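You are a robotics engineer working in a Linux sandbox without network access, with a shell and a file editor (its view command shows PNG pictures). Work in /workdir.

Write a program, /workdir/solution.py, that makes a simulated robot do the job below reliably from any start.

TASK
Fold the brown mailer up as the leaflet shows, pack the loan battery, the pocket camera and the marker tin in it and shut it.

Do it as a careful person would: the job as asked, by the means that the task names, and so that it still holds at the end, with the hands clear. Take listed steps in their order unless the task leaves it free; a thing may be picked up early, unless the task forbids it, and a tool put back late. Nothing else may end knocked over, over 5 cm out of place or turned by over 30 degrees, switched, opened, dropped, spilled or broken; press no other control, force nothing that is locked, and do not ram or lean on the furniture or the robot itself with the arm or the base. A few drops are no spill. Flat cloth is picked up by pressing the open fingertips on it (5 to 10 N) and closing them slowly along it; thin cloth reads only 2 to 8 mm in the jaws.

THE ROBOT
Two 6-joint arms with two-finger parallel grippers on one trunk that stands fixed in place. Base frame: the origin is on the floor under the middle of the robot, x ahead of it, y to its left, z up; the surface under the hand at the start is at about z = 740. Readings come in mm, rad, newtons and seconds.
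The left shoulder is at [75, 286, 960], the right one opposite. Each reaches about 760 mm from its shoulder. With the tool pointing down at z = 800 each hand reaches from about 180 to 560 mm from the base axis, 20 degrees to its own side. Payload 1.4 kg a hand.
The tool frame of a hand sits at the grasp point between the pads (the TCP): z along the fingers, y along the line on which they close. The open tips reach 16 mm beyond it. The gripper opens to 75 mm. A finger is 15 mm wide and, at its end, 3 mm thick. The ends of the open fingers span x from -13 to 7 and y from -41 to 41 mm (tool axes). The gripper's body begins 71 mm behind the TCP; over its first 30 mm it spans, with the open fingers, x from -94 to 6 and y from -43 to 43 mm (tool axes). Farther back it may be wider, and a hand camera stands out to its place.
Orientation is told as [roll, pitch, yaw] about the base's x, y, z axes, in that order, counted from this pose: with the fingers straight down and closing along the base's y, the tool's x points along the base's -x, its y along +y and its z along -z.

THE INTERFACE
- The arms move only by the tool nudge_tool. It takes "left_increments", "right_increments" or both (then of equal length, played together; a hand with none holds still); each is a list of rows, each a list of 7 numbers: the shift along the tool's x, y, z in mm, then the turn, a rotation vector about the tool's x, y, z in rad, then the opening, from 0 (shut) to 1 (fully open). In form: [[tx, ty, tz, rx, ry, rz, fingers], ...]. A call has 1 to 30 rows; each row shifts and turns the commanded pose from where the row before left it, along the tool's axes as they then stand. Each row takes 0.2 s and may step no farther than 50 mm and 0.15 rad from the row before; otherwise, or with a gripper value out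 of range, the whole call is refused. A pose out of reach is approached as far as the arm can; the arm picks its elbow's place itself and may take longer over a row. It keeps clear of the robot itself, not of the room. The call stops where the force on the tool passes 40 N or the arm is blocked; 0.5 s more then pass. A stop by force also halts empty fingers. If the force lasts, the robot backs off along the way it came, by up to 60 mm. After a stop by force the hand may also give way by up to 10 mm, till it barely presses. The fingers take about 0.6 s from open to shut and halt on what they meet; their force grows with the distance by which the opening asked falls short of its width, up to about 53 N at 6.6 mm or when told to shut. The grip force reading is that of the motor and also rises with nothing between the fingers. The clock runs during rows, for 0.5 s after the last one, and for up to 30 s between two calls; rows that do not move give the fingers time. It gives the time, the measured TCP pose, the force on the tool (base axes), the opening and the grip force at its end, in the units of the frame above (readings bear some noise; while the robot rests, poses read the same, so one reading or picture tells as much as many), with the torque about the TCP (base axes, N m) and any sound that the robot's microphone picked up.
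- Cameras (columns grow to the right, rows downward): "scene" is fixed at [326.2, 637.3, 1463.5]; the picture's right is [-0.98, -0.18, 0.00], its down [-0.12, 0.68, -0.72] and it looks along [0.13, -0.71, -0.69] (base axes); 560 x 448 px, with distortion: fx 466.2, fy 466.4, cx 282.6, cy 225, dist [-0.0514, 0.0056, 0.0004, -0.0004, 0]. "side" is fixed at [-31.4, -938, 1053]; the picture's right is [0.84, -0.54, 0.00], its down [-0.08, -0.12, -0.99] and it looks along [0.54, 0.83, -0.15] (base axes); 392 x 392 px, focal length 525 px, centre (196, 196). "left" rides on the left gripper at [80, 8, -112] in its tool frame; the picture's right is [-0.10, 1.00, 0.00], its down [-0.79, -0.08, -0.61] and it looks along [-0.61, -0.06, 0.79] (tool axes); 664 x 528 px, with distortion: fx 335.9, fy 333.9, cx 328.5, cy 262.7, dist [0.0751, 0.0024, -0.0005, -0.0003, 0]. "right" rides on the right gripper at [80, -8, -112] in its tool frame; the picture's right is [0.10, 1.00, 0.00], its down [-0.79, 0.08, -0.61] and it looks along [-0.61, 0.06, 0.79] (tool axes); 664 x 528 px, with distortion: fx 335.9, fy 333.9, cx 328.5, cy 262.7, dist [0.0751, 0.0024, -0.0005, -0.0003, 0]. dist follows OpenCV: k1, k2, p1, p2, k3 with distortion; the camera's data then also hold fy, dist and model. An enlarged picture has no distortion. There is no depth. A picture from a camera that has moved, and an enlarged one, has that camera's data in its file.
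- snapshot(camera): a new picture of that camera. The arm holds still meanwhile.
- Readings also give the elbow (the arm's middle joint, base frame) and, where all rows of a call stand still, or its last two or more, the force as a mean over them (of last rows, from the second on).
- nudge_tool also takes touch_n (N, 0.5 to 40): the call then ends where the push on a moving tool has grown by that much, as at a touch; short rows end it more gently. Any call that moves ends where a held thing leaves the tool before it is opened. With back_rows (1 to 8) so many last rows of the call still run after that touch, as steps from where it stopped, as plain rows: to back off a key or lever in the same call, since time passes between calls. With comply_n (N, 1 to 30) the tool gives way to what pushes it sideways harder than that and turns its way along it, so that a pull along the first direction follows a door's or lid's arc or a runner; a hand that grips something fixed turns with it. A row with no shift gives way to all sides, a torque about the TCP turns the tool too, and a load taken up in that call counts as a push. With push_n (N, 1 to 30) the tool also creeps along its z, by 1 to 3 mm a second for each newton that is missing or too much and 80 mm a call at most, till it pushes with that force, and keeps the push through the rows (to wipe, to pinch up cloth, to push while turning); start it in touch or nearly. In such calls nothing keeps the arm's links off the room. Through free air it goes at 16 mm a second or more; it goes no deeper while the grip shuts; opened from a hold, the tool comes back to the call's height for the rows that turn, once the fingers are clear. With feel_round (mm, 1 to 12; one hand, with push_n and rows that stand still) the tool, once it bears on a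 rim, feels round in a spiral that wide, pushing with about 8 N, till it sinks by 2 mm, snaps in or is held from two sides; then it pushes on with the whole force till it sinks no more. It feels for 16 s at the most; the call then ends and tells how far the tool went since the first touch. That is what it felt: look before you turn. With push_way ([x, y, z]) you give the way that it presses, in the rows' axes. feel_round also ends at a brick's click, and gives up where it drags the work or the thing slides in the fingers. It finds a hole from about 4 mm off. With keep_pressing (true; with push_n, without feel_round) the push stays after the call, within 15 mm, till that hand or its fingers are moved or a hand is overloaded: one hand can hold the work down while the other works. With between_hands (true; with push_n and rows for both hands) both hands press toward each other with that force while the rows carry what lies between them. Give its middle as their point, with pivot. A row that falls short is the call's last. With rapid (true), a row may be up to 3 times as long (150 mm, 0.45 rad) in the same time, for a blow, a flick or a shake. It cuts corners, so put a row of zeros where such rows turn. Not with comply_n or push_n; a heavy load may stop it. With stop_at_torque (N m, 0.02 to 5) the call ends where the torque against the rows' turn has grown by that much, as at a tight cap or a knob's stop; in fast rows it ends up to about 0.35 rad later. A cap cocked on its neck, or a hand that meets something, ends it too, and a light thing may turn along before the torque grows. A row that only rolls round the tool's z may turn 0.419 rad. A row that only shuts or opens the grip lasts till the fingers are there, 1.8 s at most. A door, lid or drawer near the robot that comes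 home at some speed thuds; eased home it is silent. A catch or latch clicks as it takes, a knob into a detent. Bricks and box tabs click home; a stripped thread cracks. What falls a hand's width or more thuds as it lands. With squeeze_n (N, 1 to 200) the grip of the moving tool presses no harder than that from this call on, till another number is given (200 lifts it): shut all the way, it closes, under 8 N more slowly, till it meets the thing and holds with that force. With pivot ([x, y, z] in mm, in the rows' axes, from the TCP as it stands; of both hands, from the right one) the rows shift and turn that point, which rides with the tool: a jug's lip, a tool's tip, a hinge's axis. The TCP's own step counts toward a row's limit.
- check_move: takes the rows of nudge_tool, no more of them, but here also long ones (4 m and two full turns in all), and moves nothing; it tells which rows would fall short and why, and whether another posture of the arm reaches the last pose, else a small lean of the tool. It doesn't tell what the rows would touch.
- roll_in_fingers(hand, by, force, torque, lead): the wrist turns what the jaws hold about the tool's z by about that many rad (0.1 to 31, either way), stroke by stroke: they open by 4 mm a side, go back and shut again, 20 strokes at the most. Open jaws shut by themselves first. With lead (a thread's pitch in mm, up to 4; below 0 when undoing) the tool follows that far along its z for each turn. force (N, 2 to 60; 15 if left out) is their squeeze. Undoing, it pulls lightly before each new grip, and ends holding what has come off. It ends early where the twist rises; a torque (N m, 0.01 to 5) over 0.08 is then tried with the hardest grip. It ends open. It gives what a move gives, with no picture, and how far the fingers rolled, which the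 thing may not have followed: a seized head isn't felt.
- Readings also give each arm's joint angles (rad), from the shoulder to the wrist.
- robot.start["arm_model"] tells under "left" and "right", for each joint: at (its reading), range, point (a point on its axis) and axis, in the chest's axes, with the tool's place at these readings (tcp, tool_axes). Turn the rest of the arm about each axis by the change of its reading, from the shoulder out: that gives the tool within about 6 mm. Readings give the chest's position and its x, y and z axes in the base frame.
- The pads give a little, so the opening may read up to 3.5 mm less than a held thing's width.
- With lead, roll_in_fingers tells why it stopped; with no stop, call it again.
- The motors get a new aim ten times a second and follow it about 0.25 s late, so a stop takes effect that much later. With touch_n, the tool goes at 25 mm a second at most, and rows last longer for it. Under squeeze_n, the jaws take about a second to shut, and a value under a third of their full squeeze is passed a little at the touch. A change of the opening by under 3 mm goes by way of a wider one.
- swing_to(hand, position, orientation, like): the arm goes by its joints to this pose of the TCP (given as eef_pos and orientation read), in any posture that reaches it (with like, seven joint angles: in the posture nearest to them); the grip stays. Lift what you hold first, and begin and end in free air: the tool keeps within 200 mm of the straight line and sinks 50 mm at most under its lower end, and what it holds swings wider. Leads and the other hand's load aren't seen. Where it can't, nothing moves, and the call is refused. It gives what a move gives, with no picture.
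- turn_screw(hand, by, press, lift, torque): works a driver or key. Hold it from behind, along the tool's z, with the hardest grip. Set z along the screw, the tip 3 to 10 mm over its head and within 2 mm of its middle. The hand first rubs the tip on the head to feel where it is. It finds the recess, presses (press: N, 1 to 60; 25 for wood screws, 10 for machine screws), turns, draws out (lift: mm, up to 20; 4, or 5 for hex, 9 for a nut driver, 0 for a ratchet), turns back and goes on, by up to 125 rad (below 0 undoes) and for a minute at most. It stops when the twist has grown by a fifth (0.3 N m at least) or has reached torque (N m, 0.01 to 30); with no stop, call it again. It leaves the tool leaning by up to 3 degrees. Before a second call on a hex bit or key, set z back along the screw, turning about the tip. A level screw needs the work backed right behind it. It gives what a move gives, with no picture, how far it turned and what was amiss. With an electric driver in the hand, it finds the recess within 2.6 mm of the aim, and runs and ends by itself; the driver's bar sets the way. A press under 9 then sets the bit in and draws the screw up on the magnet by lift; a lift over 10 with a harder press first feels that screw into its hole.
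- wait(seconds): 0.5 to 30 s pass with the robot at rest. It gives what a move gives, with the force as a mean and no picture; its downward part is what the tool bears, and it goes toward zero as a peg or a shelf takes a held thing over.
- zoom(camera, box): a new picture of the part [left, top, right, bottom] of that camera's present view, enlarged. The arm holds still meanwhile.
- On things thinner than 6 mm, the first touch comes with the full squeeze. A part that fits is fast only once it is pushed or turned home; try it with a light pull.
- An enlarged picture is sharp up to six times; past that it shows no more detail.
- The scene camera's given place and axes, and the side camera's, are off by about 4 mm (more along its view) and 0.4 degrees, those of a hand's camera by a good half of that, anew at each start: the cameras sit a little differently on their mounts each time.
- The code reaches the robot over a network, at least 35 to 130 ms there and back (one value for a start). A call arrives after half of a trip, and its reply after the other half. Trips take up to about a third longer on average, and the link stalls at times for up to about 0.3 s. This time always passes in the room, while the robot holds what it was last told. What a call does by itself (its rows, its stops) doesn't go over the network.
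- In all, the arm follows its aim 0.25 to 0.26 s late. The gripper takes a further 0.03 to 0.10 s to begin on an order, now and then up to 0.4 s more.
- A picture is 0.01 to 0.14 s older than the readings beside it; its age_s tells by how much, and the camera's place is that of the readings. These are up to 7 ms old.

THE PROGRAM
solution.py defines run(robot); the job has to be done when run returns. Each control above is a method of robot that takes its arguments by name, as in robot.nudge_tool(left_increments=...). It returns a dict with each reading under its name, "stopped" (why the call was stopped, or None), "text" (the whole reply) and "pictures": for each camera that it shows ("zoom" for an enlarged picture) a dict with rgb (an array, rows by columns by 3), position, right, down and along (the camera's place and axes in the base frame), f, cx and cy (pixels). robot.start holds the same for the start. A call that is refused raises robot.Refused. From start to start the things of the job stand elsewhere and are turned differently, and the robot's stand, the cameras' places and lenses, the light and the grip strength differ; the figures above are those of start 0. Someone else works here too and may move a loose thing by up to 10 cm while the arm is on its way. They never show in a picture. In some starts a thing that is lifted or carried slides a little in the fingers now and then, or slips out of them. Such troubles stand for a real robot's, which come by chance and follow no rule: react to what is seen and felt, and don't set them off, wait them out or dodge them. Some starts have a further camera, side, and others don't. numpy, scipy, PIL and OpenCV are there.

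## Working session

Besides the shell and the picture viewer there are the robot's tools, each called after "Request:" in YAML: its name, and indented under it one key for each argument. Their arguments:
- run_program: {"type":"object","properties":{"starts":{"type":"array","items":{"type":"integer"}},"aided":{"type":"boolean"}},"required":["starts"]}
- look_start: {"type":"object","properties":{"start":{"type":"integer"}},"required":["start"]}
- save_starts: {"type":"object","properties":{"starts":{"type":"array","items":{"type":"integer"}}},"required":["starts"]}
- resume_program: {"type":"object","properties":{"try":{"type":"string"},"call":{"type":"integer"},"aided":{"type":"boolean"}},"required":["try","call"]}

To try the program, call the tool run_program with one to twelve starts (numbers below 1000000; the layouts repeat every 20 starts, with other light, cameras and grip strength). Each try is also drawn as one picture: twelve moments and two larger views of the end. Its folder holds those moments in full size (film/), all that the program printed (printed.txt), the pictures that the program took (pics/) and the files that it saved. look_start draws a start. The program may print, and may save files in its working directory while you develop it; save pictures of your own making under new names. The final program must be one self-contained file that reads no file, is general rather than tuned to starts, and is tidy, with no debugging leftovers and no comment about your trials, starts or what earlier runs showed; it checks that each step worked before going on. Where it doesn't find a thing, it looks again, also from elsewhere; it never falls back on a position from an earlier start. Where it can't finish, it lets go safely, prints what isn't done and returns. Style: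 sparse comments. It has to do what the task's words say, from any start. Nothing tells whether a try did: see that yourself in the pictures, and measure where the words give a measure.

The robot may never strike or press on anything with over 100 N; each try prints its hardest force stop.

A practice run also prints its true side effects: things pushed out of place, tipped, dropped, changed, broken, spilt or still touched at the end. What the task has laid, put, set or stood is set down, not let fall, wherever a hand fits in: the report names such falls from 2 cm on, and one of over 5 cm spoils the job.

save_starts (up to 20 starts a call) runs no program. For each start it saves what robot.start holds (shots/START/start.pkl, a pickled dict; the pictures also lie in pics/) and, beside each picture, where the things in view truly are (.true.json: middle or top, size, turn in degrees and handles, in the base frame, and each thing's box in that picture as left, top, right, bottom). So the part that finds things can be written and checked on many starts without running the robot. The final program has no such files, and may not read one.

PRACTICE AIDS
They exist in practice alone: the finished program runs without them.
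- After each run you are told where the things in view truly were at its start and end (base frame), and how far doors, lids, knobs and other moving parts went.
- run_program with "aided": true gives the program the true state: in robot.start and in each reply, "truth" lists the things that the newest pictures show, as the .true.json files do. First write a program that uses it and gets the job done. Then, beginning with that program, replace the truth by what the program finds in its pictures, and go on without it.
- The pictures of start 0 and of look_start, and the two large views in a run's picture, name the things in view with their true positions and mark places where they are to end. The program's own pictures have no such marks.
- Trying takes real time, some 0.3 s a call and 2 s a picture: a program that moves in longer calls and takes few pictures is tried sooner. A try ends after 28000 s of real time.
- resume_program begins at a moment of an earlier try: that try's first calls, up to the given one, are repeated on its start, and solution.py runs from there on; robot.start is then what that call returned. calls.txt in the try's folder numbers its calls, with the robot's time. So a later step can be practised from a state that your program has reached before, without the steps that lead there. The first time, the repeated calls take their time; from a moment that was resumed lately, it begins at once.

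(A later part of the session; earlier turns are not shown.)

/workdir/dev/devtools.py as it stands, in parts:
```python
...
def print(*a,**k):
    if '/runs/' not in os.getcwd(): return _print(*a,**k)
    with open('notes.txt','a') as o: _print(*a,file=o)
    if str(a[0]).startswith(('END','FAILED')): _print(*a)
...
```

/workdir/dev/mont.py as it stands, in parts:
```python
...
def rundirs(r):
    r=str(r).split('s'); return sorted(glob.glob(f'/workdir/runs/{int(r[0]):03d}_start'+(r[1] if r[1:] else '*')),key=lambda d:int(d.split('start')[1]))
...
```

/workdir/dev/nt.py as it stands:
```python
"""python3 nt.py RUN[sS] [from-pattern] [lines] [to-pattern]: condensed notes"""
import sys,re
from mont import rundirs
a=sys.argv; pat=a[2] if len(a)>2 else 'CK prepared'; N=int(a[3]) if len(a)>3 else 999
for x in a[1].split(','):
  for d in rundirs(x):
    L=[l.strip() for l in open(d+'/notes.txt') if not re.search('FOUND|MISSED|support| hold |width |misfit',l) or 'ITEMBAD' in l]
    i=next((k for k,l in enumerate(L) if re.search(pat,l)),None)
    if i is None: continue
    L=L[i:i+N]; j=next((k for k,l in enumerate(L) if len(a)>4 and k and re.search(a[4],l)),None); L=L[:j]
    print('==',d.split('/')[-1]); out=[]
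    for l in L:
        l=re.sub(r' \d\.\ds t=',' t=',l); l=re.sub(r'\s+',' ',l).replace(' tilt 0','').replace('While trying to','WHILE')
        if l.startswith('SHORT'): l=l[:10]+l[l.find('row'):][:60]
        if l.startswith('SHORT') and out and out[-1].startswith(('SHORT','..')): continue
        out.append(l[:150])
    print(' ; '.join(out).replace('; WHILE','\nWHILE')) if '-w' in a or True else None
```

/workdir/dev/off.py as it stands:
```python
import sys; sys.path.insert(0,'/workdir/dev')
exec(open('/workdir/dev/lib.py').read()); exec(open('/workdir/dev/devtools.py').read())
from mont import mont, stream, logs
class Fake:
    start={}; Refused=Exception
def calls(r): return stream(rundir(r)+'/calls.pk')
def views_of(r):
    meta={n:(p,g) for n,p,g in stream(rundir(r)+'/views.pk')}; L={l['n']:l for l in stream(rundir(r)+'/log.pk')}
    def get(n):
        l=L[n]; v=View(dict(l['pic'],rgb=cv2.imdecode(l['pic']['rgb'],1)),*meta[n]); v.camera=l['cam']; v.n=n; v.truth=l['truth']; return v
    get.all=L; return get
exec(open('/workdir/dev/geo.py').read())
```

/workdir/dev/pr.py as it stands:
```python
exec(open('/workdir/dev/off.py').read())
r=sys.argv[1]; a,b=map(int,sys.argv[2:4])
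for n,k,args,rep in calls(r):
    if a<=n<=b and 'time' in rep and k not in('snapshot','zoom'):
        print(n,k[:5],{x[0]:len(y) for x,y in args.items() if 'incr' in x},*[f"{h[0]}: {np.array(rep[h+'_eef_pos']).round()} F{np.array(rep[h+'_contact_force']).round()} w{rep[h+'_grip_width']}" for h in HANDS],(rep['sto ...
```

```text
truly, parts that move: brown mailer right outer wall turns from 90 (shut) to 0 (open) degrees: -0 at the start, -4.2 to 1.7 on the way, 0.6 at the end; brown mailer right wall top turns from 90 (shut) to 0 (open) degrees: -0 at the start, -1.7 to 15.1 on the way, 4.2 at the end; brown mailer right back ear turns from 90 (shut) to 0 (open) degrees: 0 at the start, -14.1 to 0.1 on the way, -1.1 at the end; brown mailer right inner wall turns from 90 (shut) to 0 (open) degrees: 0 at the start, 0 to 12.8 on the way, 12.8 at the end; brown mailer right front ear turns from 90 (shut) to 0 (open) degrees: -0 at the start, -0.8 to 1 on the way, 0.4 at the end; brown mailer back wall turns from 90 (shut) to 0 (open) degrees: -0 at the start, -0.6 to 88.5 on the way, 88.2 at the end; brown mailer front wall turns from 90 (shut) to 0 (open) degrees: 0 at the start, 0 to 74.3 on the way, 34.7 at the end; brown mailer right lid wing turns from 90 (shut) to 0 (open) degrees: 0 at the start, 0 to 27 on the way, 16.9 at the end
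FAILED could not raise the front wall ensure<fold_front_and_ears<fold_and_pack<job<guarded
END t 927.8 calls 501 cpu 21

start 19: the program ran to its end; ended at 664 s after 323 calls; force stops 0; side effects: kit box left side is still touched; picture: runs/059_start19/film.png
truly, at the start (base frame, mm): brown mailer middle [437.0, -93.0, 741.0], turned -104.0 degrees; loan battery middle [486.0, 183.0, 753.0], turned 45.0 degrees; brown mailer inside top [441.0, -93.0, 742.0], turned -104.0 degrees; pocket camera middle [585.0, -303.0, 754.0], turned 32.0 degrees; marker tin middle [399.0, -323.0, 752.0], turned 24.0 degrees; brown mailer left front ear middle [391.0, 38.0, 741.0], turned to -0.0 degrees (shut 90.0, open 0.0); brown mailer right front ear middle [336.0, -187.0, 741.0], turned to -0.0 degrees (shut 90.0, open 0.0); brown mailer right inner wall middle [395.0, -265.0, 741.0], turned to 0.0 degrees (shut 90.0, open 0.0); brown mailer front wall middle [363.0, -74.0, 741.0], turned to 0.0 degrees (shut 90.0, open 0.0); brown mailer right wall top middle [401.0, -238.0, 741.0], turned to 0.0 degrees (shut 90.0, open 0.0); brown mailer right outer wall middle [408.0, -211.0, 741.0], turned to -0.0 degrees (shut 90.0, open 0.0); brown mailer left outer wall middle [466.0, 26.0, 741.0], turned to -0.0 degrees (shut 90.0, open 0.0); brown mailer left wall top middle [473.0, 53.0, 741.0], turned to -0.0 degrees (shut 90.0, open 0.0); brown mailer left inner wall middle [480.0, 80.0, 741.0], turned to -0.0 degrees (shut 90.0, open 0.0); brown mailer right back ear middle [483.0, -223.0, 741.0], turned to 0.0 degrees (shut 90.0, open 0.0); brown mailer left back ear middle [538.0, 2.0, 741.0], turned to 0.0 degrees (shut 90.0, open 0.0)
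truly, at the end (base frame, mm): brown mailer middle [433.0, -29.0, 741.0], turned -82.0 degrees; loan battery middle [612.0, 203.0, 753.0], turned -10.0 degrees; brown mailer inside top [437.0, -28.0, 742.0], turned -82.0 degrees; pocket camera middle [519.0, -287.0, 754.0], turned 91.0 degrees; marker tin middle [605.0, -358.0, 752.0], turned 17.0 degrees; brown mailer left wall top middle [411.0, 120.0, 742.0], turned to 23.1 degrees (shut 90.0, open 0.0); brown mailer left outer wall middle [415.0, 92.0, 741.0], turned to -0.0 degrees (shut 90.0, open 0.0); brown mailer left inner wall middle [408.0, 145.0, 753.0], turned to 1.2 degrees (shut 90.0, open 0.0); brown mailer left back ear middle [470.0, 93.0, 765.0], turned to -0.9 degrees (shut 90.0, open 0.0); brown mailer left front ear middle [351.0, 76.0, 760.0], turned to 1.2 degrees (shut 90.0, open 0.0); brown mailer left lid wing middle [476.0, 85.0, 844.0], turned to 0.9 degrees (shut 90.0, open 0.0); brown mailer back wall middle [486.0, -21.0, 767.0], turned to 83.9 degrees (shut 90.0, open 0.0); brown mailer front wall middle [366.0, -38.0, 761.0], turned to 51.2 degrees (shut 90.0, open 0.0); brown mailer lid middle [492.0, -20.0, 843.0], turned to 2.6 degrees (shut 90.0, open 0.0); brown mailer right front ear middle [384.0, -152.0, 760.0], turned to 0.8 degrees (shut 90.0, open 0.0); brown mailer right lid wing middle [499.0, -125.0, 845.0], turned to 22.8 degrees (shut 90.0, open 0.0)
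truly, parts that move: brown mailer left front ear turns from 90 (shut) to 0 (open) degrees: -0 at the start, -0.9 to 3.7 on the way, 1.2 at the end; brown mailer right front ear turns from 90 (shut) to 0 (open) degrees: -0 at the start, -0 to 1.1 on the way, 0.8 at the end; brown mailer right inner wall turns from 90 (shut) to 0 (open) degrees: 0 at the start, 0 to 0.6 on the way, 0.6 at the end; brown mailer front wall turns from 90 (shut) to 0 (open) degrees: 0 at the start, 0 to 81.6 on the way, 51.2 at the end; brown mailer right wall top turns from 90 (shut) to 0 (open) degrees: 0 at the start, -0.1 to 12.3 on the way, 0.6 at the end; brown mailer right outer wall turns from 90 (shut) to 0 (open) degrees: -0 at the start, -5.1 to 9.3 on the way, -0.2 at the end; brown mailer left outer wall turns from 90 (shut) to 0 (open) degrees: -0 at the start, -0.1 to 28.4 on the way, -0 at the end; brown mailer left wall top turns from 90 (shut) to 0 (open) degrees: -0 at the start, -0.1 to 52.1 on the way, 23.1 at the end
FAILED could not raise the front wall ensure<fold_front_and_ears<fold_and_pack<job<guarded
END t 663.5 calls 323 cpu 13
```

```bash
cd /workdir/dev; python3 - <<'E'
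import re,glob
from mont import rundirs
for d in rundirs('59'):
    L=[l.strip() for l in open(d+'/notes.txt')]
    st=[re.sub(r'.*STEP ','',l) for l in L if 'STEP' in l]
    out=[]
    for s in st:
        s=''.join(w[:4].capitalize() for w in s.split() if w not in('the','a','and'))
        if out and out[-1][0]==s: out[-1][1]+=1
        else: out.append([s,1])
    print(d.split('_')[-1],' '.join(s+('*%d'%n if n>1 else '') for s,n in out),'| realign',sum('realign' in l for l in L),'bad',sum('TRACKBAD' in l for l in L))
E
python3 nt.py 59s19,59s13,59s1,59s7 "STEP raise the front wall" 42 | cut -c1-2600
```

```text
start0 StarFronBackCrea LiftSideFlap RaisBackWall RaisFronWall StraWing FoldLeftFronEar*2 FoldLeftBackEar*3 FoldRighFronEar FoldRighBackEar SquaFronWall SquaBackWall*2 LockRighSideWall RaisFirsSideWall LockRighSideWall LockLeftSideWall FoldLeftWing StarWing FoldRighWing StarWing FoldTuckFlap ShutLid | realign 3 bad 8
start1 StarFronBackCrea LiftSideFlap StarFronBackCrea LiftSideFlap RaisBackWall LiftSideFlap RaisFronWall StraWing FoldLeftFronEar*3 | realign 2 bad 4
start2 StarFronBackCrea LiftSideFlap*2 RaisBackWall RaisFronWall StraWing FoldLeftFronEar*3 FoldLeftBackEar FoldRighFronEar FoldRighBackEar SquaFronWall SquaBackWall LockRighSideWall RaisFirsSideWall LockLeftSideWall FoldLeftWing StarWing FoldRighWing StarWing FoldTuckFlap ShutLid | realign 4 bad 3
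start3 StarFronBackCrea LiftSideFlap*2 RaisBackWall RaisFronWall*3 StraWing FoldRighFronEar*2 FoldRighBackEar FoldLeftFronEar FoldLeftBackEar*3 SquaFronWall SquaBackWall*2 LockLeftSideWall RaisFirsSideWall LockLeftSideWall RaisFirsSideWall*3 | realign 7 bad 12
start5 StarFronBackCrea LiftSideFlap*2 RaisBackWall | realign 1 bad 1
start6 StarFronBackCrea LiftSideFlap*2 RaisBackWall*2 RaisFronWall*3 StraWing FoldRighFronEar*2 FoldRighBackEar FoldLeftFronEar FoldLeftBackEar SquaFronWall SquaBackWall LockLeftSideWall RaisFirsSideWall LockLeftSideWall*3 | realign 13 bad 9
start7 StarFronBackCrea LiftSideFlap*2 RaisBackWall RaisFronWall StraWing FoldLeftFronEar*3 | realign 3 bad 7
start8 StarFronBackCrea LiftSideFlap*2 RaisBackWall RaisFronWall*2 StraWing FoldLeftFronEar*3 FoldLeftBackEar FoldRighFronEar FoldRighBackEar*2 SquaFronWall SquaBackWall*2 LockRighSideWall RaisFirsSideWall LockRighSideWall*3 | realign 5 bad 7
start9  | realign 0 bad 0
start10 StarFronBackCrea LiftSideFlap RaisBackWall*2 RaisFronWall*2 StraWing FoldLeftFronEar*3 FoldLeftBackEar FoldRighFronEar FoldRighBackEar SquaFronWall*2 SquaBackWall LockRighSideWall RaisFirsSideWall LockRighSideWall LockLeftSideWall | realign 6 bad 8
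start13 StarFronBackCrea LiftSideFlap*2 RaisBackWall*2 LiftSideFlap RaisBackWall LiftSideFlap RaisFronWall*3 | realign 6 bad 9
start19 StarFronBackCrea LiftSideFlap StarFronBackCrea RaisBackWall RaisFronWall*3 | realign 4 bad 1
== 059_start19
236 STEP raise the front wall ; 236 realign 29 2 ; 244 pinched 1.1: t-=34 i-=9 | 9,2,-1 ; 252 SEE be+=-1 i-=1 | moved 11,6,-0 | err 0.7,0.1,0.5 F:+5 lid:-3 t=471 ; 260 front over: F=81 B=86 t-=23 | -3,18,6 ; 265 searched 137 14 ; 265 SEE F=47 | moved -3,20,7 | err -0.4,-0.8,0.3 B:+3 lid:-3 t-:-3 t=518 ; 265 STEP raise the front wall ; 265 realign 26 7 ; 273 pinched 1.3: t-=34 i-=8 | 9,-0,-0 ; 281 SEE i-=1 | moved 12,3,1 | err 1.0,0.1,-0.1 lid:-3 t=545 ; 289 front over: F=81 t-=23 | -2,18,5 ; 294 searched 134 20 ; 294 SEE F=47 | moved -2,19,5 | err -0.8,-0.2,0.9 lid:-3 t=591 ; 294 STEP raise the front wall ; 294 realign 23 7 ; 302 pinched 1.1: t-=34 i-=8 | 12,-2,-1 ; 310 SEE i-=1 | moved 16,2,-0 | err 1.0,-0.1,0.7 lid:-3 t=617 ; 318 front over: F=81 B=84 t-=23 | -3,20,6 ; 323 searched 141 15 ; 323 SEE F=51 | moved -3,22,7 | err -1.2,-1.0,0.6 lid:-3 t=664 ; FAILED could not raise the front wall ensure<fold_front_and_ears<fold_and_pack<job<guarded ; END t 663.5 calls 323 cpu 13
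== 059_start13
456 STEP raise the front wall ; 456 realign 56 3 ; 464 pinched 0.0: be+=-1 i+=12 | -23,1,0 
WHILE raise the front wall: the fingers missed the card ; 471 SEE o-=2 | moved -23,1,0 | err 0.3,-0.3,0.1 t=879 ; 471 STEP raise the front wall ; 471 realign 66 3 ; 479 pinched 0.1: | -22,0,-0 
WHILE raise the front wall: the fingers missed the card ; 486 SEE | moved -22,0,-0 | err -0.4,-0.0,0.2 t=903 ; 486 STEP raise the front wall ; 486 realign 81 3 ; 494 pinched 0.2: | -26,2,-0 
WHILE raise the front wall: the fingers missed the card ; 501 SEE | moved -26,2,-0 | err 0.5,-0.5,0.0 t=928 ; FAILED could not raise the front wall ensure<fold_front_and_ears<fold_and_pack<job<guarded ; END t 927.8 calls 501 cpu 21
== 059_start1
288 STEP raise the front wall ; 293 front over: F=144 fe+=-6 fe-=-4 | 0,1,0 ; 298 SEE F=87 fe+=-1 | moved 0,2,0 | err -0.2,-0.2,-0.1 t=585 ; 298 STEP straighten the wing ; 306 pinched 1.1: B=82 lid=8 | -1,0,0 ; 311 SEE lid=5 w-=-1 | moved -1,0,0 | err 0.3,-0.9,-0.2 t=607 ; 311 STEP fold the left front ear ; 316 front ear- over: F=112 fe-=16 o-=-5 | 9,18,-9 tilt 1 ; 322 SEE F=87 fe-=6 | moved 9,18,-9 | err 0.5,-0.0,-0.0 t=634 ; 322 STEP fold the left front ear ; 327 front ear- over: F=104 B=79 o+=2 fe-=20 | 3,17,-12 tilt 1 ; 333 SEE F=87 fe-=9 | moved 3,18,-12 | err 0.7,-0.1,-0.1 t=661 ; 333 STEP fold the left front ear ; 333 realign 32 16 ; 341 pinched 1.1: o+=-0 t+=28 i+=13 | -15,-2,0 ; 349 SEE o+=2 t+=15 i+=1 o-=1 | moved -19,5,-1 | err -0.3,-1.6,-0.1 t+:+5 t=688 ; 357 front ear- over: F=95 fe-=25 | 11,20,-10 ; 363 SEE F=87 fe-=12 | moved 11,21,-10 | err 0.3,-1.4,0.2 t+:+3 t=721 ; FAILED could not fold the left front ear ensure<fold_front_and_ears<fold_and_pack<job<guarded ; END t 720.9 calls 363 cpu 15
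== 059_start7
208 STEP raise the front wall ; 213 front over: F=142 fe+=-5 fe-=-3 | 0,-0,0 ; 218 SEE F=86 fe+=-1 | moved -0,2,-1 | err -1.1,0.2,-0.8 t=427 ; 218 STEP straighten the wing ; 226 pinched 0.1: B=82 lid=-3 o+=-4 t+=5 i+=-0 be-=75 w-=-2 | -37,-5,6 tilt 1 
WHILE straighten the wing: the fingers missed the card ; 233 searched 161 278 ; 233 SEE F=99 t+=9 i-=77 w-=0 | moved -37,-5,6 | err 3.5,-0.7,0.4 F:-12 lid:+11 t+:+12 fe-:+4 be-:-74 t=451 TRACKBAD ; 233 STEP fold the left front ear 
WHILE fold the left front ear: stopped in row 21 (left hand): the force on the tool passed its limit at 42 N (the readings are from after the stop); t ; 243 settle right True 4.2 ; 246 settle left True 9.5 ; 251 searched 218 220 ; 251 SEE lid=-1 o+=0 t+=11 i+=2 fe-=-16 | moved -1,0,-1 | err -3.8,1.2,0.8 t+:-3 fe-:+36 t=482 TRACKBAD ; 251 STEP fold the left front ear ; 251 realign 24 3 ; 259 pinched 1.0: F=103 o+=-11 t+=35 i+=14 fe-=-18 | 0,0,0 tilt 5 ; 267 searched 225 216 ; 267 SEE o+=0 t+=12 i+=3 | moved -24,-2,4 | err -4.2,1.2,-0.6 F:+5 t+:-5 fe-:+3 t=507 TRACKBAD 
WHILE fold the left front ear: stopped in row 20 (left hand): the force on the tool passed its limit at 41 N (the readings are from after the stop); t ; 277 settle right True 5.4 ; 280 settle left True 8.1 ; 285 searched 219 224 ; 285 SEE | moved 0,0,0 | err -3.5,1.1,-0.2 fe-:+49 t=538 TRACKBAD ; 285 STEP fold the left front ear ; 285 realign 24 4 ; 293 pinched 1.1: o+=-13 t+=35 i+=16 | -0,0,0 tilt 5 ; 301 searched 224 207 ; 301 SEE o+=0 t+=12 i+=4 fe-=-19 | moved -24,-2,4 | err -3.0,1.8,-0.0 t=563 ; 305 settle left False 6.1 
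WHILE fold the left front ear: stopped in row 22 (left hand): the force on the tool passed its limit at 42 N (the readings are from after the stop); t ; 312 settle right True 2.6 ; 315 settle left True 9.4 ; 320 searched 221 212 ; 320 SEE | moved 3,-1,0 | err -3.4,0.7,-0.1 t+:-3 fe-:+38 t=595 TRACKBAD ; FAILED could not fold the left front ear ensure<fold_front_and_ears<fold_and_pack<job<guarded ; END t 594.7 calls 320 cpu 16
```

```bash
cd /workdir/dev; python3 nt.py 59 "CK prepared" 60 "STEP raise the front" | sed 's/STEP start the front and back creases/START/g; s/STEP lift a side flap/LIFT/g; s/STEP raise the back wall/BACK/g; s/| err [^ ]*//g; s/ t=[0-9]*//g; s/[0-9]* pinched [^;]*;//g; s/[0-9]* lifted[^;]*;//g' | cut -c1-1500 | cut -d';' -f3-
```

```text
== 059_start0
 131 START ; 131 LIFT ; 142 searched 150 96 ; 142 SEE | moved 2,2,-0  ;   155 propped: fe+=2 o+=10 t+=22 i+=3 o-=-3 w-=2 | 31,3,-3 tilt 8 ; 161 front over: F=73 B=7 lid=4 fe+=-1 o-=1 t-=4 i-=8 w-=21 | 31,-32,-4 tilt 73 ; 168 back over: F=32 B=78 lid=6 fe+=1 be+=-2 w-=23 | 32,4,-5 ; 174 searched 54 82 ; 174 SEE B=37 lid=1 w-=13 | moved 32,4,-5  F:-4 t-:-11 TRACKBAD ; 174 BACK ; 174 realign 30 4 ;  190 searched 27 278 ; 190 SEE be+=0 o+=10 t+=22 i+=3 | moved 3,15,-1  o+:-10 t+:+18 TRACKBAD ;   203 propped: o+=10 | 19,-20,4 ; 208 back over: B=67 lid=4 w-=20 | 19,-20,4 ; 217 back over: be+=-16 o+=-0 w+=-23 w-=13 | 19,-20,4 ; 223 searched 47 107 ; 223 SEE B=140 | moved 19,-20,4  F:-3 B:-29 lid:-4 be+:+16 o+:+10 w+:+22 w-:+4 TRACKBAD
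== 059_start1
 99 START ; 99 LIFT ; 110 SEE | moved -1,1,0  ; 115 pinched 0.0: | -0,-0,-0 
 122 START ; 122 LIFT ; 133 SEE | moved -0,1,0  ;   146 propped: fe+=4 o+=14 t+=22 i+=1 o-=-2 t-=5 w-=3 | 36,3,-2 tilt 9 ; 152 front over: F=72 B=8 lid=4 fe+=-0 o-=1 w-=19 | 35,-31,-4 tilt 73 ; 159 back over: F=32 B=76 lid=7 fe+=1 be+=-2 w-=22 | 36,6,-5 ; 165 searched 121 64 ; 165 SEE B=37 lid=1 w-=12 | moved 36,6,-5  F:-3 t-:-6 w-:-5 TRACKBAD ; 165 BACK ; 165 realign 33 4 ; 171 drag (array([-178. , 0. , 1.6]), array([178. , 0. , 1.6])) 1.0 1.0 [[-12.6 11. 0.2] ; [ 5.3 13.4 0.3]] ; 178 SEE o+=7 t+=12 i+=-2 t-=4 | moved -13,-5,3  o+:-7 t+:+37 TRACKBAD ; 182 drag (array([-178. , 0. , 1.6]), array([178. , 0. , 1.6])) 1.0 1.0 [[ 15.6 -10.2 -0.7] ; [ -4.3 -8.9 0.6]] ; 189 SEE | moved 9,6,-3  ; 193 drag (array([-178. , 0. , 1.6]), array([178. , 0. , 1.6])) 1.0 1.0 [[-16.2 6.1 0.1] ; [ 12.6 9.3 0.1]] ; 200 SEE t+=10 | moved -7,-0,4  ; 204 drag (array([-178. , 0. , 1.6]), array([178. , 0. , 1.6])) 1.0 1.0 [[ 18.5 -8.3 -0.3] ; [-16.3 -8. 1.2]] ; 211 SEE | moved 8,2,-6  ; 215 drag (array([-178. , 0. , 1.6]), array([178. , 0. , 1.6])) 1.0 1.0 [[-15.8 5. 0. ] ; [ 20.9 8.2 0.1]] ; 222 SEE | moved -5,3,5  ; 226 drag (array([-178. , 0. , 1.6]), array([178. , 0. , 1.6])) 1.0 1.0 [[ 18.3 -6.8 -0.7] ; [-12.9 -5.8 1. ]] ; 233 SEE | moved 6,2,-5  ; 237 drag (array([-178. , 0. , 1.6]), array([178. , 0. , 1.6])) 1.0 1.0 [[-13.3 3.1 -0. ] ; [ 20.8 6.5 0.1]] ; 244 SEE | moved -4,4,5  ; 244 LIFT ; 255 sea
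== 059_start2
 119 START ; 119 LIFT ; 130 SEE | moved -1,-0,0  ; 130 LIFT ; 138 SEE | moved 1,-1,0  ;   151 propped: fe+=4 o+=13 t+=23 i+=5 o-=-2 t-=4 w-=3 | 35,3,-2 tilt 9 ; 157 front over: F=74 B=8 lid=4 fe+=-1 o-=1 w-=11 | 35,-31,-3 tilt 74 ; 164 back over: F=33 B=78 lid=6 fe+=1 be+=-3 w-=24 | 36,7,-4 ; 170 SEE B=37 lid=1 w-=12 | moved 36,7,-4  t-:-4 ; 170 BACK ; 170 realign 31 4 ;  186 SEE o+=13 t+=23 i+=5 | moved 5,4,-0  o+:-13 t+:+19 t-:-4 TRACKBAD ;   199 propped: t+=23 | 9,-5,-2 ; 204 back over: B=78 lid=5 w-=19 | 9,-5,-2 ; 213 back over: be+=-6 o+=-0 be-=-6 w-=12 | 8,-5,-2 ; 219 searched 125 72 ; 219 SEE B=85 be+=-1 | moved 7,-7,0  lid:-4 o+:+13 w-:+9 TRACKBAD
== 059_start3
 115 START ; 115 LIFT ; 126 SEE | moved 1,0,1  ; 126 LIFT ; 134 SEE | moved 1,-1,1  ;   147 propped: o+=-2 t+=7 w+=2 fe-=3 o-=12 t-=22 i-=6 | -34,5,3 tilt 9 ; SHORT 150 row 3 (row 3: the arm would meet the robot's body; short by  ; 153 front over: F=65 B=16 lid=6 o+=0 i+=12 w+=20 fe-=0 | -35,-23,5 tilt 67 ; 156 settle left True 28.4 ; 162 back over: F=28 B=80 w+=24 be-=-3 | -35,8,7 ; 168 searched 93 62 ; 168 SEE B=38 lid=1 w+=12 | moved -35,8,7  t+:-18 o-:-11 TRACKBAD ; 168 BACK ; 168 realign 31 6 ;  184 searched 30 206 ; 184 SEE t+=6 i+=11 | moved -27,10,-1  t-:+31 TRACKBAD ;   197 propped: t-=22 | -21,-17,-3 ; 202 back over: B=67 lid=4 w+=19 | -21,-17,-3 ; 211 back over: be+=-2 w+=12 be-=-23 o-=-0 w-=-34 | -22,-19,-3 ; 217 SEE B=141 lid=6 | moved -22,-19,-3  B:-28 lid:-5 w+:-3 be-:+24 o-:+11 w-:+34 TRACKBAD ; 224 hover camera 1.0 [-1.6 0.6 1.8] ; 229 put camera [-1.1 -0.7 -0.6]
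== 059_start5
 150 START ; 150 LIFT ; 161 SEE | moved -0,1,0  ; 161 LIFT ; 169 SEE | moved 1,1,0  ;   182 propped: fe+=2 o+=2 t+=22 i+=3 w-=2 | 19,-15,1 tilt 12 ; 188 front over: F=68 B=7 lid=4 w-=20 | 21,-44,-2 tilt 68 ; 195 back over: F=30 B=66 lid=9 w-=23 | 24,-13,-3 ; 201 SEE B=31 lid=1 w-=15 | moved 23,-13,-3  ; 201 BACK ; 201 realign 21 5 ;  217 searched 44 236 ; 217 SEE t+=21 i+=3 | moved 44,-10,1  F:-3 TRACKBAD ;   230 propped: o+=2 t+=22 i+=3 | 5,-9,1 tilt 2 ; 235 back over: B=73 lid=6 w-=19 | 5,-8,0 ; 244 back over: lid=14 be+=-7 o+=-0 be-=-6 o-=-0 w-=15 | 5,-8,0 ; 250 SEE B=87 be+=-1 | moved 5,-8,0  ; 257 hover battery 1.0 [-0.9 0.8 -0.2] ; 262 put battery [-2.2 -0.8 -1.1] ; 272 hover tin 0.95 [-0.2 -0.4 0. ] 
 278 settle right True 1.3 ; 281 settle left True 1.1 ; FAILED the tin was not found locate<clear_zones<fold_and_pack<job<guarded ; END t 581.8 calls 308 cpu 13
== 059_start6
 151 START ; 151 LIFT ; 162 SEE | moved 0,0,0  ; 162 LIFT ; 170 SEE | moved 0,-1,0  ;   183 propped: o+=-2 t+=7 i+=12 w+=2 o-=9 t-=24 i-=4 | -38,15,2 tilt 8 ; 189 front over: F=75 B=6 lid=3 o+=0 w+=16 | -37,-23,3 tilt 77 ; 196 back over: F=33 B=82 lid=6 i+=10 w+=20 be-=-3 | -39,15,4 ; 202 SEE B=39 lid=1 w+=11 | moved -39,15,4  F:-3 t+:-15 w+:+3 TRACKBAD ; 202 BACK ; 202 realign 42 6 ;  218 SEE o-=9 t-=24 i-=4 | moved -3,7,1  o-:-9 t-:+14 TRACKBAD ;   231 propped: B=36 be-=1 o-=24 t-=17 i-=1 | -26,3,7 ; 236 back over: B=81 lid=4 w+=21 be-=-5 | -26,3,7 ; 245 back over: i+=13 w+=11 be-=-1 o-=-0 w-=-18 | -31,-35,-13 ; 251 searched 73 67 ; 251 SEE B=56 lid=-0 w-=-8 | moved -32,-37,-14  w+:+6 be-:-3 o-:+6 t-:+6 w-:+8 TRACKBAD ; 251 BACK ; 251 realign 46 13 ;  267 SEE t+=8 i+=14 | moved -28,2,-0  o-:-8 TRACKBAD ; 276 back over: lid=14 be+=-8 w+=13 be-=-9 o-=-0 | 1,0,0 ; 282 SEE B=88 lid=2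 w+=11 be-=-1 | moved 1,0,-1  o-:+8 TRACKBAD
== 059_start7
 108 START ; 108 LIFT ; 119 SEE | moved -1,-0,1  ; 119 LIFT ; 127 SEE | moved -1,-1,1  ;   140 propped: fe+=4 o+=13 t+=24 i+=4 t-=5 w-=2 | 34,2,-2 tilt 8 ; 146 front over: F=72 B=8 lid=4 fe+=-0 i-=4 w-=19 | 33,-32,-3 tilt 72 ; 153 back over: F=32 B=76 lid=7 fe+=1 be+=-2 t-=4 w-=21 | 34,3,-4 ; 159 SEE B=36 lid=1 w-=12 | moved 34,3,-4  t+:+4 t-:-6 w-:-5 ; 159 BACK ; 159 realign 32 9 ;  175 SEE o+=12 t+=24 i+=3 | moved 6,7,0  o+:-12 t+:+5 t-:-6 TRACKBAD ;   188 propped: t+=24 | 10,-5,-2 ; 193 back over: B=77 lid=5 w-=20 | 10,-5,-2 ; 202 back over: o+=-0 be-=-2 w-=12 | 9,-5,-1 ; 208 SEE B=86 lid=8 | moved 9,-7,0  B:+5 lid:-8 o+:+12 TRACKBAD
== 059_start8
 103 START ; 103 LIFT ; 114 SEE | moved 0,-0,0  ; 114 LIFT ; 122 SEE | moved 1,-0,0  ;   135 propped: fe+=3 o+=10 t+=24 i+=4 t-=5 w-=2 | 39,-0,-2 tilt 9 ; 141 front over: F=72 B=7 lid=3 fe+=-1 i-=6 w-=19 | 38,-34,-4 tilt 72 ; 148 back over: F=32 B=69 lid=7 fe+=1 w-=33 | 42,-1,-5 ; 154 searched 117 76 ; 154 SEE B=32 lid=1 w-=16 | moved 42,-1,-5  F:-4 t-:-12 TRACKBAD ; 154 BACK ; 154 realign 42 5 ;  170 searched 35 273 ; 170 SEE o+=10 t+=25 i+=4 | moved 3,10,0  o+:-10 t+:+6 TRACKBAD ;   183 propped: t+=25 | 21,-24,6 tilt 6 ; 188 back over: B=62 lid=5 w-=20 | 21,-24,6 ; 197 back over: B=121 o+=-0 w+=-18 w-=16 | 21,-30,10 ; 203 SEE B=97 lid=1 w+=-6 | moved 22,-31,10  o+:+10 w+:+6 TRACKBAD
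== 059_start10
 111 START ; 111 LIFT ; 122 SEE | moved -0,0,1  ;   135 propped: fe+=4 o+=18 t+=21 i+=2 t-=7 w-=3 | 36,8,-1 tilt 8 ; 141 front over: F=74 B=8 lid=4 fe+=-1 i-=6 w-=12 | 36,-28,-2 tilt 74 ; 148 back over: F=33 B=78 lid=6 fe+=1 be+=-3 t-=6 w-=22 | 37,10,-3 ; 154 SEE B=38 lid=1 w-=11 | moved 37,9,-3  t-:-10 w-:-3 TRACKBAD ; 154 BACK ; 154 realign 42 5 ;  170 SEE o+=16 t+=21 i+=2 | moved 5,4,-1  o+:-16 t+:+12 TRACKBAD ;   183 propped: be+=1 o+=24 t+=16 | 27,2,-5 ; 188 back over: B=79 lid=4 be+=-4 o+=22 w-=21 | 27,2,-5 ; 197 back over: B=100 be+=-1 o+=-0 w+=-8 w-=11 | 34,-38,17 ; 203 searched 31 226 ; 203 SEE B=52 lid=-0 w+=-6 | moved 35,-40,18  B:+15 o+:+16 t+:+7 w+:+6 w-:+26 TRACKBAD ; 203 BACK ; 203 realign 54 17 ;  219 SEE o+=14 t+=16 i+=1 | moved -1,-3,0  o+:-14 TRACKBAD ; 228 back over: lid=18 be+=-10 o+=-0 be-=-9 | 0,0,0 ; 234 SEE B=89 lid=6 be+=-1 | moved 0,0,0  B:+5 lid:-6 o+:+13 TRACKBAD
== 059_start13
 149 START ; 149 LIFT ; 160 SEE | moved 0,1,-0  ; 160 LIFT ; 168 SEE | moved 0,0,0  ;   181 propped: t+=4 w+=2 fe-=3 o-=17 t-=22 i-=3 | -36,6,2 tilt 9 ; 187 front over: F=74 B=8 lid=4 i+=12 w+=12 fe-=-1 | -36,-29,3 tilt 74 ; 194 back over: F=33 B=80 lid=6 i+=10 w+=21 fe-=1 be-=-4 o-=15 | -37,9,4 ; 200 SEE B=39 lid=1 w+=11 | moved -36,9,4  F:-3 t+:-12 TRACKBAD ; 200 BACK ; 200 realign 39 4 ; 208 pinched 0.0: t+=1 | -18,3,-1 
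 215 BACK ; 215 realign 56 3 ; 221 drag (array([-178. , 0. , 1.6]), array([178. , 0. , 1.6])) 1.0 1.0 [[ 3.4 -10.8 0. ] ; [ -6.5 -7.3 1.7]] ; 228 SEE o-=8 t-=10 i-=0 | moved 10,-2,-2  F:-3 o-:+6 t-:+14 TRACKBAD ; 233 hover camera 0.86 [ 2. -0.8 -0.3] ; 238 put camera [-1.1 -0.6 -0.6] ; 247 drag (array([-178. , 0. , 1.6]), array([178. , 0. , 1.6])) 1.0 1.0 [[-5.4 9. 0.7] ; [13.3 11. 0.1]] ; 254 SEE | moved -7,4,4  ; 258 drag (array([-178. , 0. , 1.6]), array([178. , 0. , 1.6])) 1.0 1.0 [[17.9 -8.7 0.1] ; [-7.5 -0.8 1.7]] ; 265 SEE | moved 3,5,-3  ; 269 drag (array([-178. , 0. , 1.6]), array([178. , 0. , 1.6])) 1.0 1.0 [[-12.9 5.8 1.2] ; [ 11.9 7. 0.2]] ; 276 SEE | moved -4,0,4  ; 280 drag (array([-178. , 0. , 1.6]), array([178. , 0. , 1.6])) 1.0 1.0 [[ 18. -6.6 0. ] ; [-11.1 -3.2 1.5]] ; 287 SEE | moved 4,4,-4  ; 291 drag (array([-178. , 0. , 1.6]), array([178. , 0. , 1.6])) 1.0 1.0 [[-10. 5.1 0.9] ; [ 9.1 6. 0.2]] ; 298 SEE t-=9 | moved -4,1,3  ; 302 drag (array([-178. , 0. , 1.6]), array([178. , 0. , 1.6])) 1.0 1.0 [[ 25.1 -10.7 0.5] ; [-10.4 -3.2 1.4]] ; 309 SEE | moved 5,5,-4  F:-4 ; 309 LIFT ; 320 searched 115 105 ; 320 SEE B=22 lid=-1 w+=7 o-=12 | moved 1,0,0  F:-3 B:+10 w+:+5 TRACKBAD ;   333 propped: B=36 o+=0 w+=12 o-=30 t-=3 i-=1 | -11,-3,3 ; 338 back over: B=77 lid=5 w+=27 o-=12 t-=7 | 19,-22,10 ; 347 back over: B=61 lid=2 w+=19 o-=-0 t-=6 | -12,-95,-20 
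== 059_start19
 123 START ; 123 LIFT ; 134 SEE | moved -1,0,0  ;   147 propped: o+=-2 w+=2 o-=10 t-=23 i-=1 | -22,-21,10 tilt 8 ; 153 front over: F=71 B=6 lid=3 o+=1 w+=30 | -16,-53,12 tilt 71 ; 160 back over: F=31 B=0 w+=22 | -23,-21,12 ; 166 searched 9 121 ; 166 SEE lid=-0 | moved -23,-21,12  B:+13 w+:-7 o-:-9 TRACKBAD ; 166 START ; 166 realign 26 12 ;  182 SEE o-=10 t-=23 i-=1 | moved -3,-0,-0  F:+4 ;   195 propped: o+=0 w+=25 fe-=3 o-=10 | -6,-1,-1 tilt 12 ; 200 back over: B=80 lid=7 w+=23 fe-=1 be-=-3 | -7,4,2 ; 206 SEE B=39 lid=1 | moved -7,4,2  w+:-4 ; 206 BACK ; 212 back over: lid=16 be+=-8 be-=-9 o-=-0 | -0,-0,-0 ; 218 SEE B=88 lid=3 be-=-1 | moved -0,-1,-1  F:+5 lid:-3 o-:+6 t-:-4 ; 225 hover tin 1.0 [ 1.4 -0.7 0. ] ; 230 put tin [ 0.3 3. -0.2]
```

```bash
cd /workdir/dev; python3 pr.py 59s2 146 150; python3 pr.py 59s7 135 139; python3 mont.py 59s2:147,151,157,164 59s1:316,327 59s19:260 59s7:226 4 1600
```

```text
== 059_start2
326 front ear- over: F=79 o+=-0 fe-=146 | -0,1,1 ; 332 SEE fe-=87 | moved -0,1,1 | err -0.5,0.3,-0.5 t=645 ; 332 STEP fold the left back ear ; 337 back ear- over: B=77 be-=143 | 0,-0,1 ; 343 SEE | moved -1,-0,1 | err 1.3,-0.0,-0.9 t=673 ; 347 STEP fold the right front ear ; 352 front ear+ over: fe+=151 o+=2 be-=85 | -1,0,1 ; 358 SEE fe+=90 | moved -1,0,1 | err 0.3,-1.2,-0.5 t=709 ; 358 STEP fold the right back ear ; 363 back ear+ over: be+=143 o+=5 t+=21 | -0,1,1 ; 369 SEE | moved -0,1,1 | err -0.3,-0.5,-0.5 t=737 ; 369 STEP square the front wall ; 373 front pushed: F=92 be+=85 | 0,1,0 ; 378 SEE F=86 | moved 0,1,0 | err 0.1,-1.0,-0.3 t=751 ; 378 STEP square the back wall ; 382 back pushed: B=92 lid=1 w+=13 | -0,-0,-1 ; 387 SEE B=85 lid=3 w+=0 | moved -0,-0,-1 | err 0.1,-1.1,0.1 t=772 ; 392 SEE | moved 1,2,-0 | err -0.9,-1.3,0.1 o+:-5 t+:+7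 t=778 ; 392 STEP lock the right side wall ; 392 STEP raise the first side wall ; 400 pinched 1.4: t+=30 i+=9 | 1,0,-0 ; 402 raised: be+=88 o+=84 t+=15 i+=1 | 2,1,-0 ; 407 SEE be+=85 | moved 2,0,-0 | err -0.7,-1.4,0.1 t=804 ; 411 over: B=83 be+=90 o+=90 t+=51 i+=14 | 1,1,-0 ; 414 down: t+=92 i+=71 | 1,1,-0 ; 416 shut 5.5 [94.3 -6.3 18.7]: t+=76 i+=105 | 1,2,-0 ; HEARD 417 click ; 418 drawn 6.4 [96.9 -9.7 13.1]: t+=89 i+=92 | 1,2,-0 ; 423 SEE | moved 1,2,-0 | err 0.6,-1.5,0.5 t=832 ; 425 STEP lock the left side wall ; 433 tilted: | 6,-1,1 tilt 13 ; 436 under: o-=9 t-=10 i-=6 | 2,1,1 ; 438 over: fe-=90 be-=90 o-=90 t-=45 i-=15 | 2,1,1 ; 441 down: t-=93 i-=71 | 2,1,1 ; 443 shut 5.1 [93.4 -7.1 19.4]: t-=70 i-=110 | 1,1,1 ; HEARD 444 click ; 445 drawn 6.2 [ 93.8 -12. 13.2]: t-=90 i-=91 | 1,1,1 ; 450 SEE | moved 1,1,1 | err 0.9,-0.1,-0.8 t-:-40 t=881 TRACKBAD ; 456 SEE | moved 0,0,0 | err -0.3,-0.3,-0.5 t=888 ; 461 hover battery 1.0 [ 2. -0.1 0.1] ; 467 put battery [-2.5 -0.3 -0.7] ; 471 packed battery: | 0,0,1 ; 475 SEE | moved 0,0,1 | err -0.0,-0.9,-0.3 t=918 ; 480 hover camera 0.84 [-0.5 -2.5 0.1] ; 486 put camera [-0.9 -0.9 -1.7] ; 490 packed camera: | 2,1,0 ; 494 SEE | moved 2,1,0 | err -0.6,-0.8,-0.3 t=948 ; 499 hover tin 1.0 [1.9 0.5 0. ] ; 505 put tin [ 0.6 -0.8 -2.8] ; 509 packed tin: | 1,1,0 ; 513 SEE | moved 1,1,0 | err -0.5,-1.2,-0.2 t=977 ; 513 STEP fold the left wing ; 517 STEP start a wing ; 522 pinched 1.3: | 1,1,0 ; 527 SEE w-=33 | moved 1,1,0 | err -0.7,-1.0,-0.4 t=1003 ; 533 wing shut 4.6: lid=6 w-=172 | 1,1,0 ; 538 SEE B=85 lid=2 w-=93 | moved 1,1,0 | err -0.1,-0.8,-0.3 t=1023 ; 544 SEE t+=87 | moved 0,1,0 | err 0.1,-1.3,-0.2 t=1029 ; 544 STEP fold the right wing ; 548 STEP start a wing ; 553 pinched 1.2: | -0,1,0 ; 558 SEE lid=4 w+=33 | moved -0,1,0 | err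 0.5,-0.9,0.3 t=1054 ; 564 wing shut 5.3: w+=172 | -1,-0,-0 ; 569 SEE lid=2 w+=93 | moved -1,-0,-0 | err -0.2,-0.2,0.3 t=1075 ; 569 STEP fold the tuck flap ; 573 pinched 1.1: | 0,0,-0 ; 575 tuck over: lid=-5 tuck=88 | 0,1,-0 ; 581 SEE lid=-0 | moved 0,1,-0 | err -0.4,-2.8,0.4 w-:-3 t=1103 ; 587 SEE tuck=50 t-=88 | moved 0,3,-0 | err -0.4,-1.5,0.3 t=1110 ; 587 STEP shut the lid ; 591 tuck over: B=91 lid=2 tuck=124 | -1,1,-0 ; 596 lid 30: lid=32 | -1,1,-0 ; 598 lid 55: lid=56 tuck=115 | -1,1,1 ; 600 lid 74: lid=74 tuck=110 | -1,2,1 ; 603 pressed: F=84 lid=91 tuck=88 | -1,1,1 ; 610 SEE | moved 0,1,1 | err -0.4,-0.9,-0.1 t=1172 ; END t 1171.9 calls 610 cpu 20
146 nudge {'r': 10} l: [586. 181. 779.] F[-1.  0.  0.] w0.3 r: [ 413. -178.  834.] F[ 0. -0. -0.] w1.0 
148 nudge {'l': 8} l: [591.  96. 787.] F[1. 5. 1.] w0.3 r: [ 413. -188.  828.] F[ 0. -4.  1.] w1.0 
149 nudge {'r': 7} l: [591.  92. 787.] F[1. 5. 0.] w0.3 r: [ 432. -190.  802.] F[-4. -4.  3.] w1.0 
150 nudge {'r': 8} l: [590.  83. 785.] F[ 0. -0.  0.] w0.3 r: [ 423. -219.  846.] F[ 2.  0. -1.] w52.5 
135 nudge {'r': 10} l: [557. 163. 776.] F[-1.  0. -0.] w0.0 r: [ 353. -179.  827.] F[ 0.  0. -0.] w0.9 
137 nudge {'l': 8} l: [555.  80. 782.] F[-1.  6.  2.] w0.0 r: [ 354. -187.  822.] F[-1. -4.  0.] w0.9 
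138 nudge {'r': 7} l: [554.  78. 781.] F[2. 5. 1.] w0.0 r: [ 371. -191.  794.] F[-3. -4.  2.] w0.9 
139 nudge {'r': 8} l: [554.  70. 779.] F[-0.  0.  1.] w0.0 r: [ 359. -220.  842.] F[-0.  1. -1.] w52.1 
8
```

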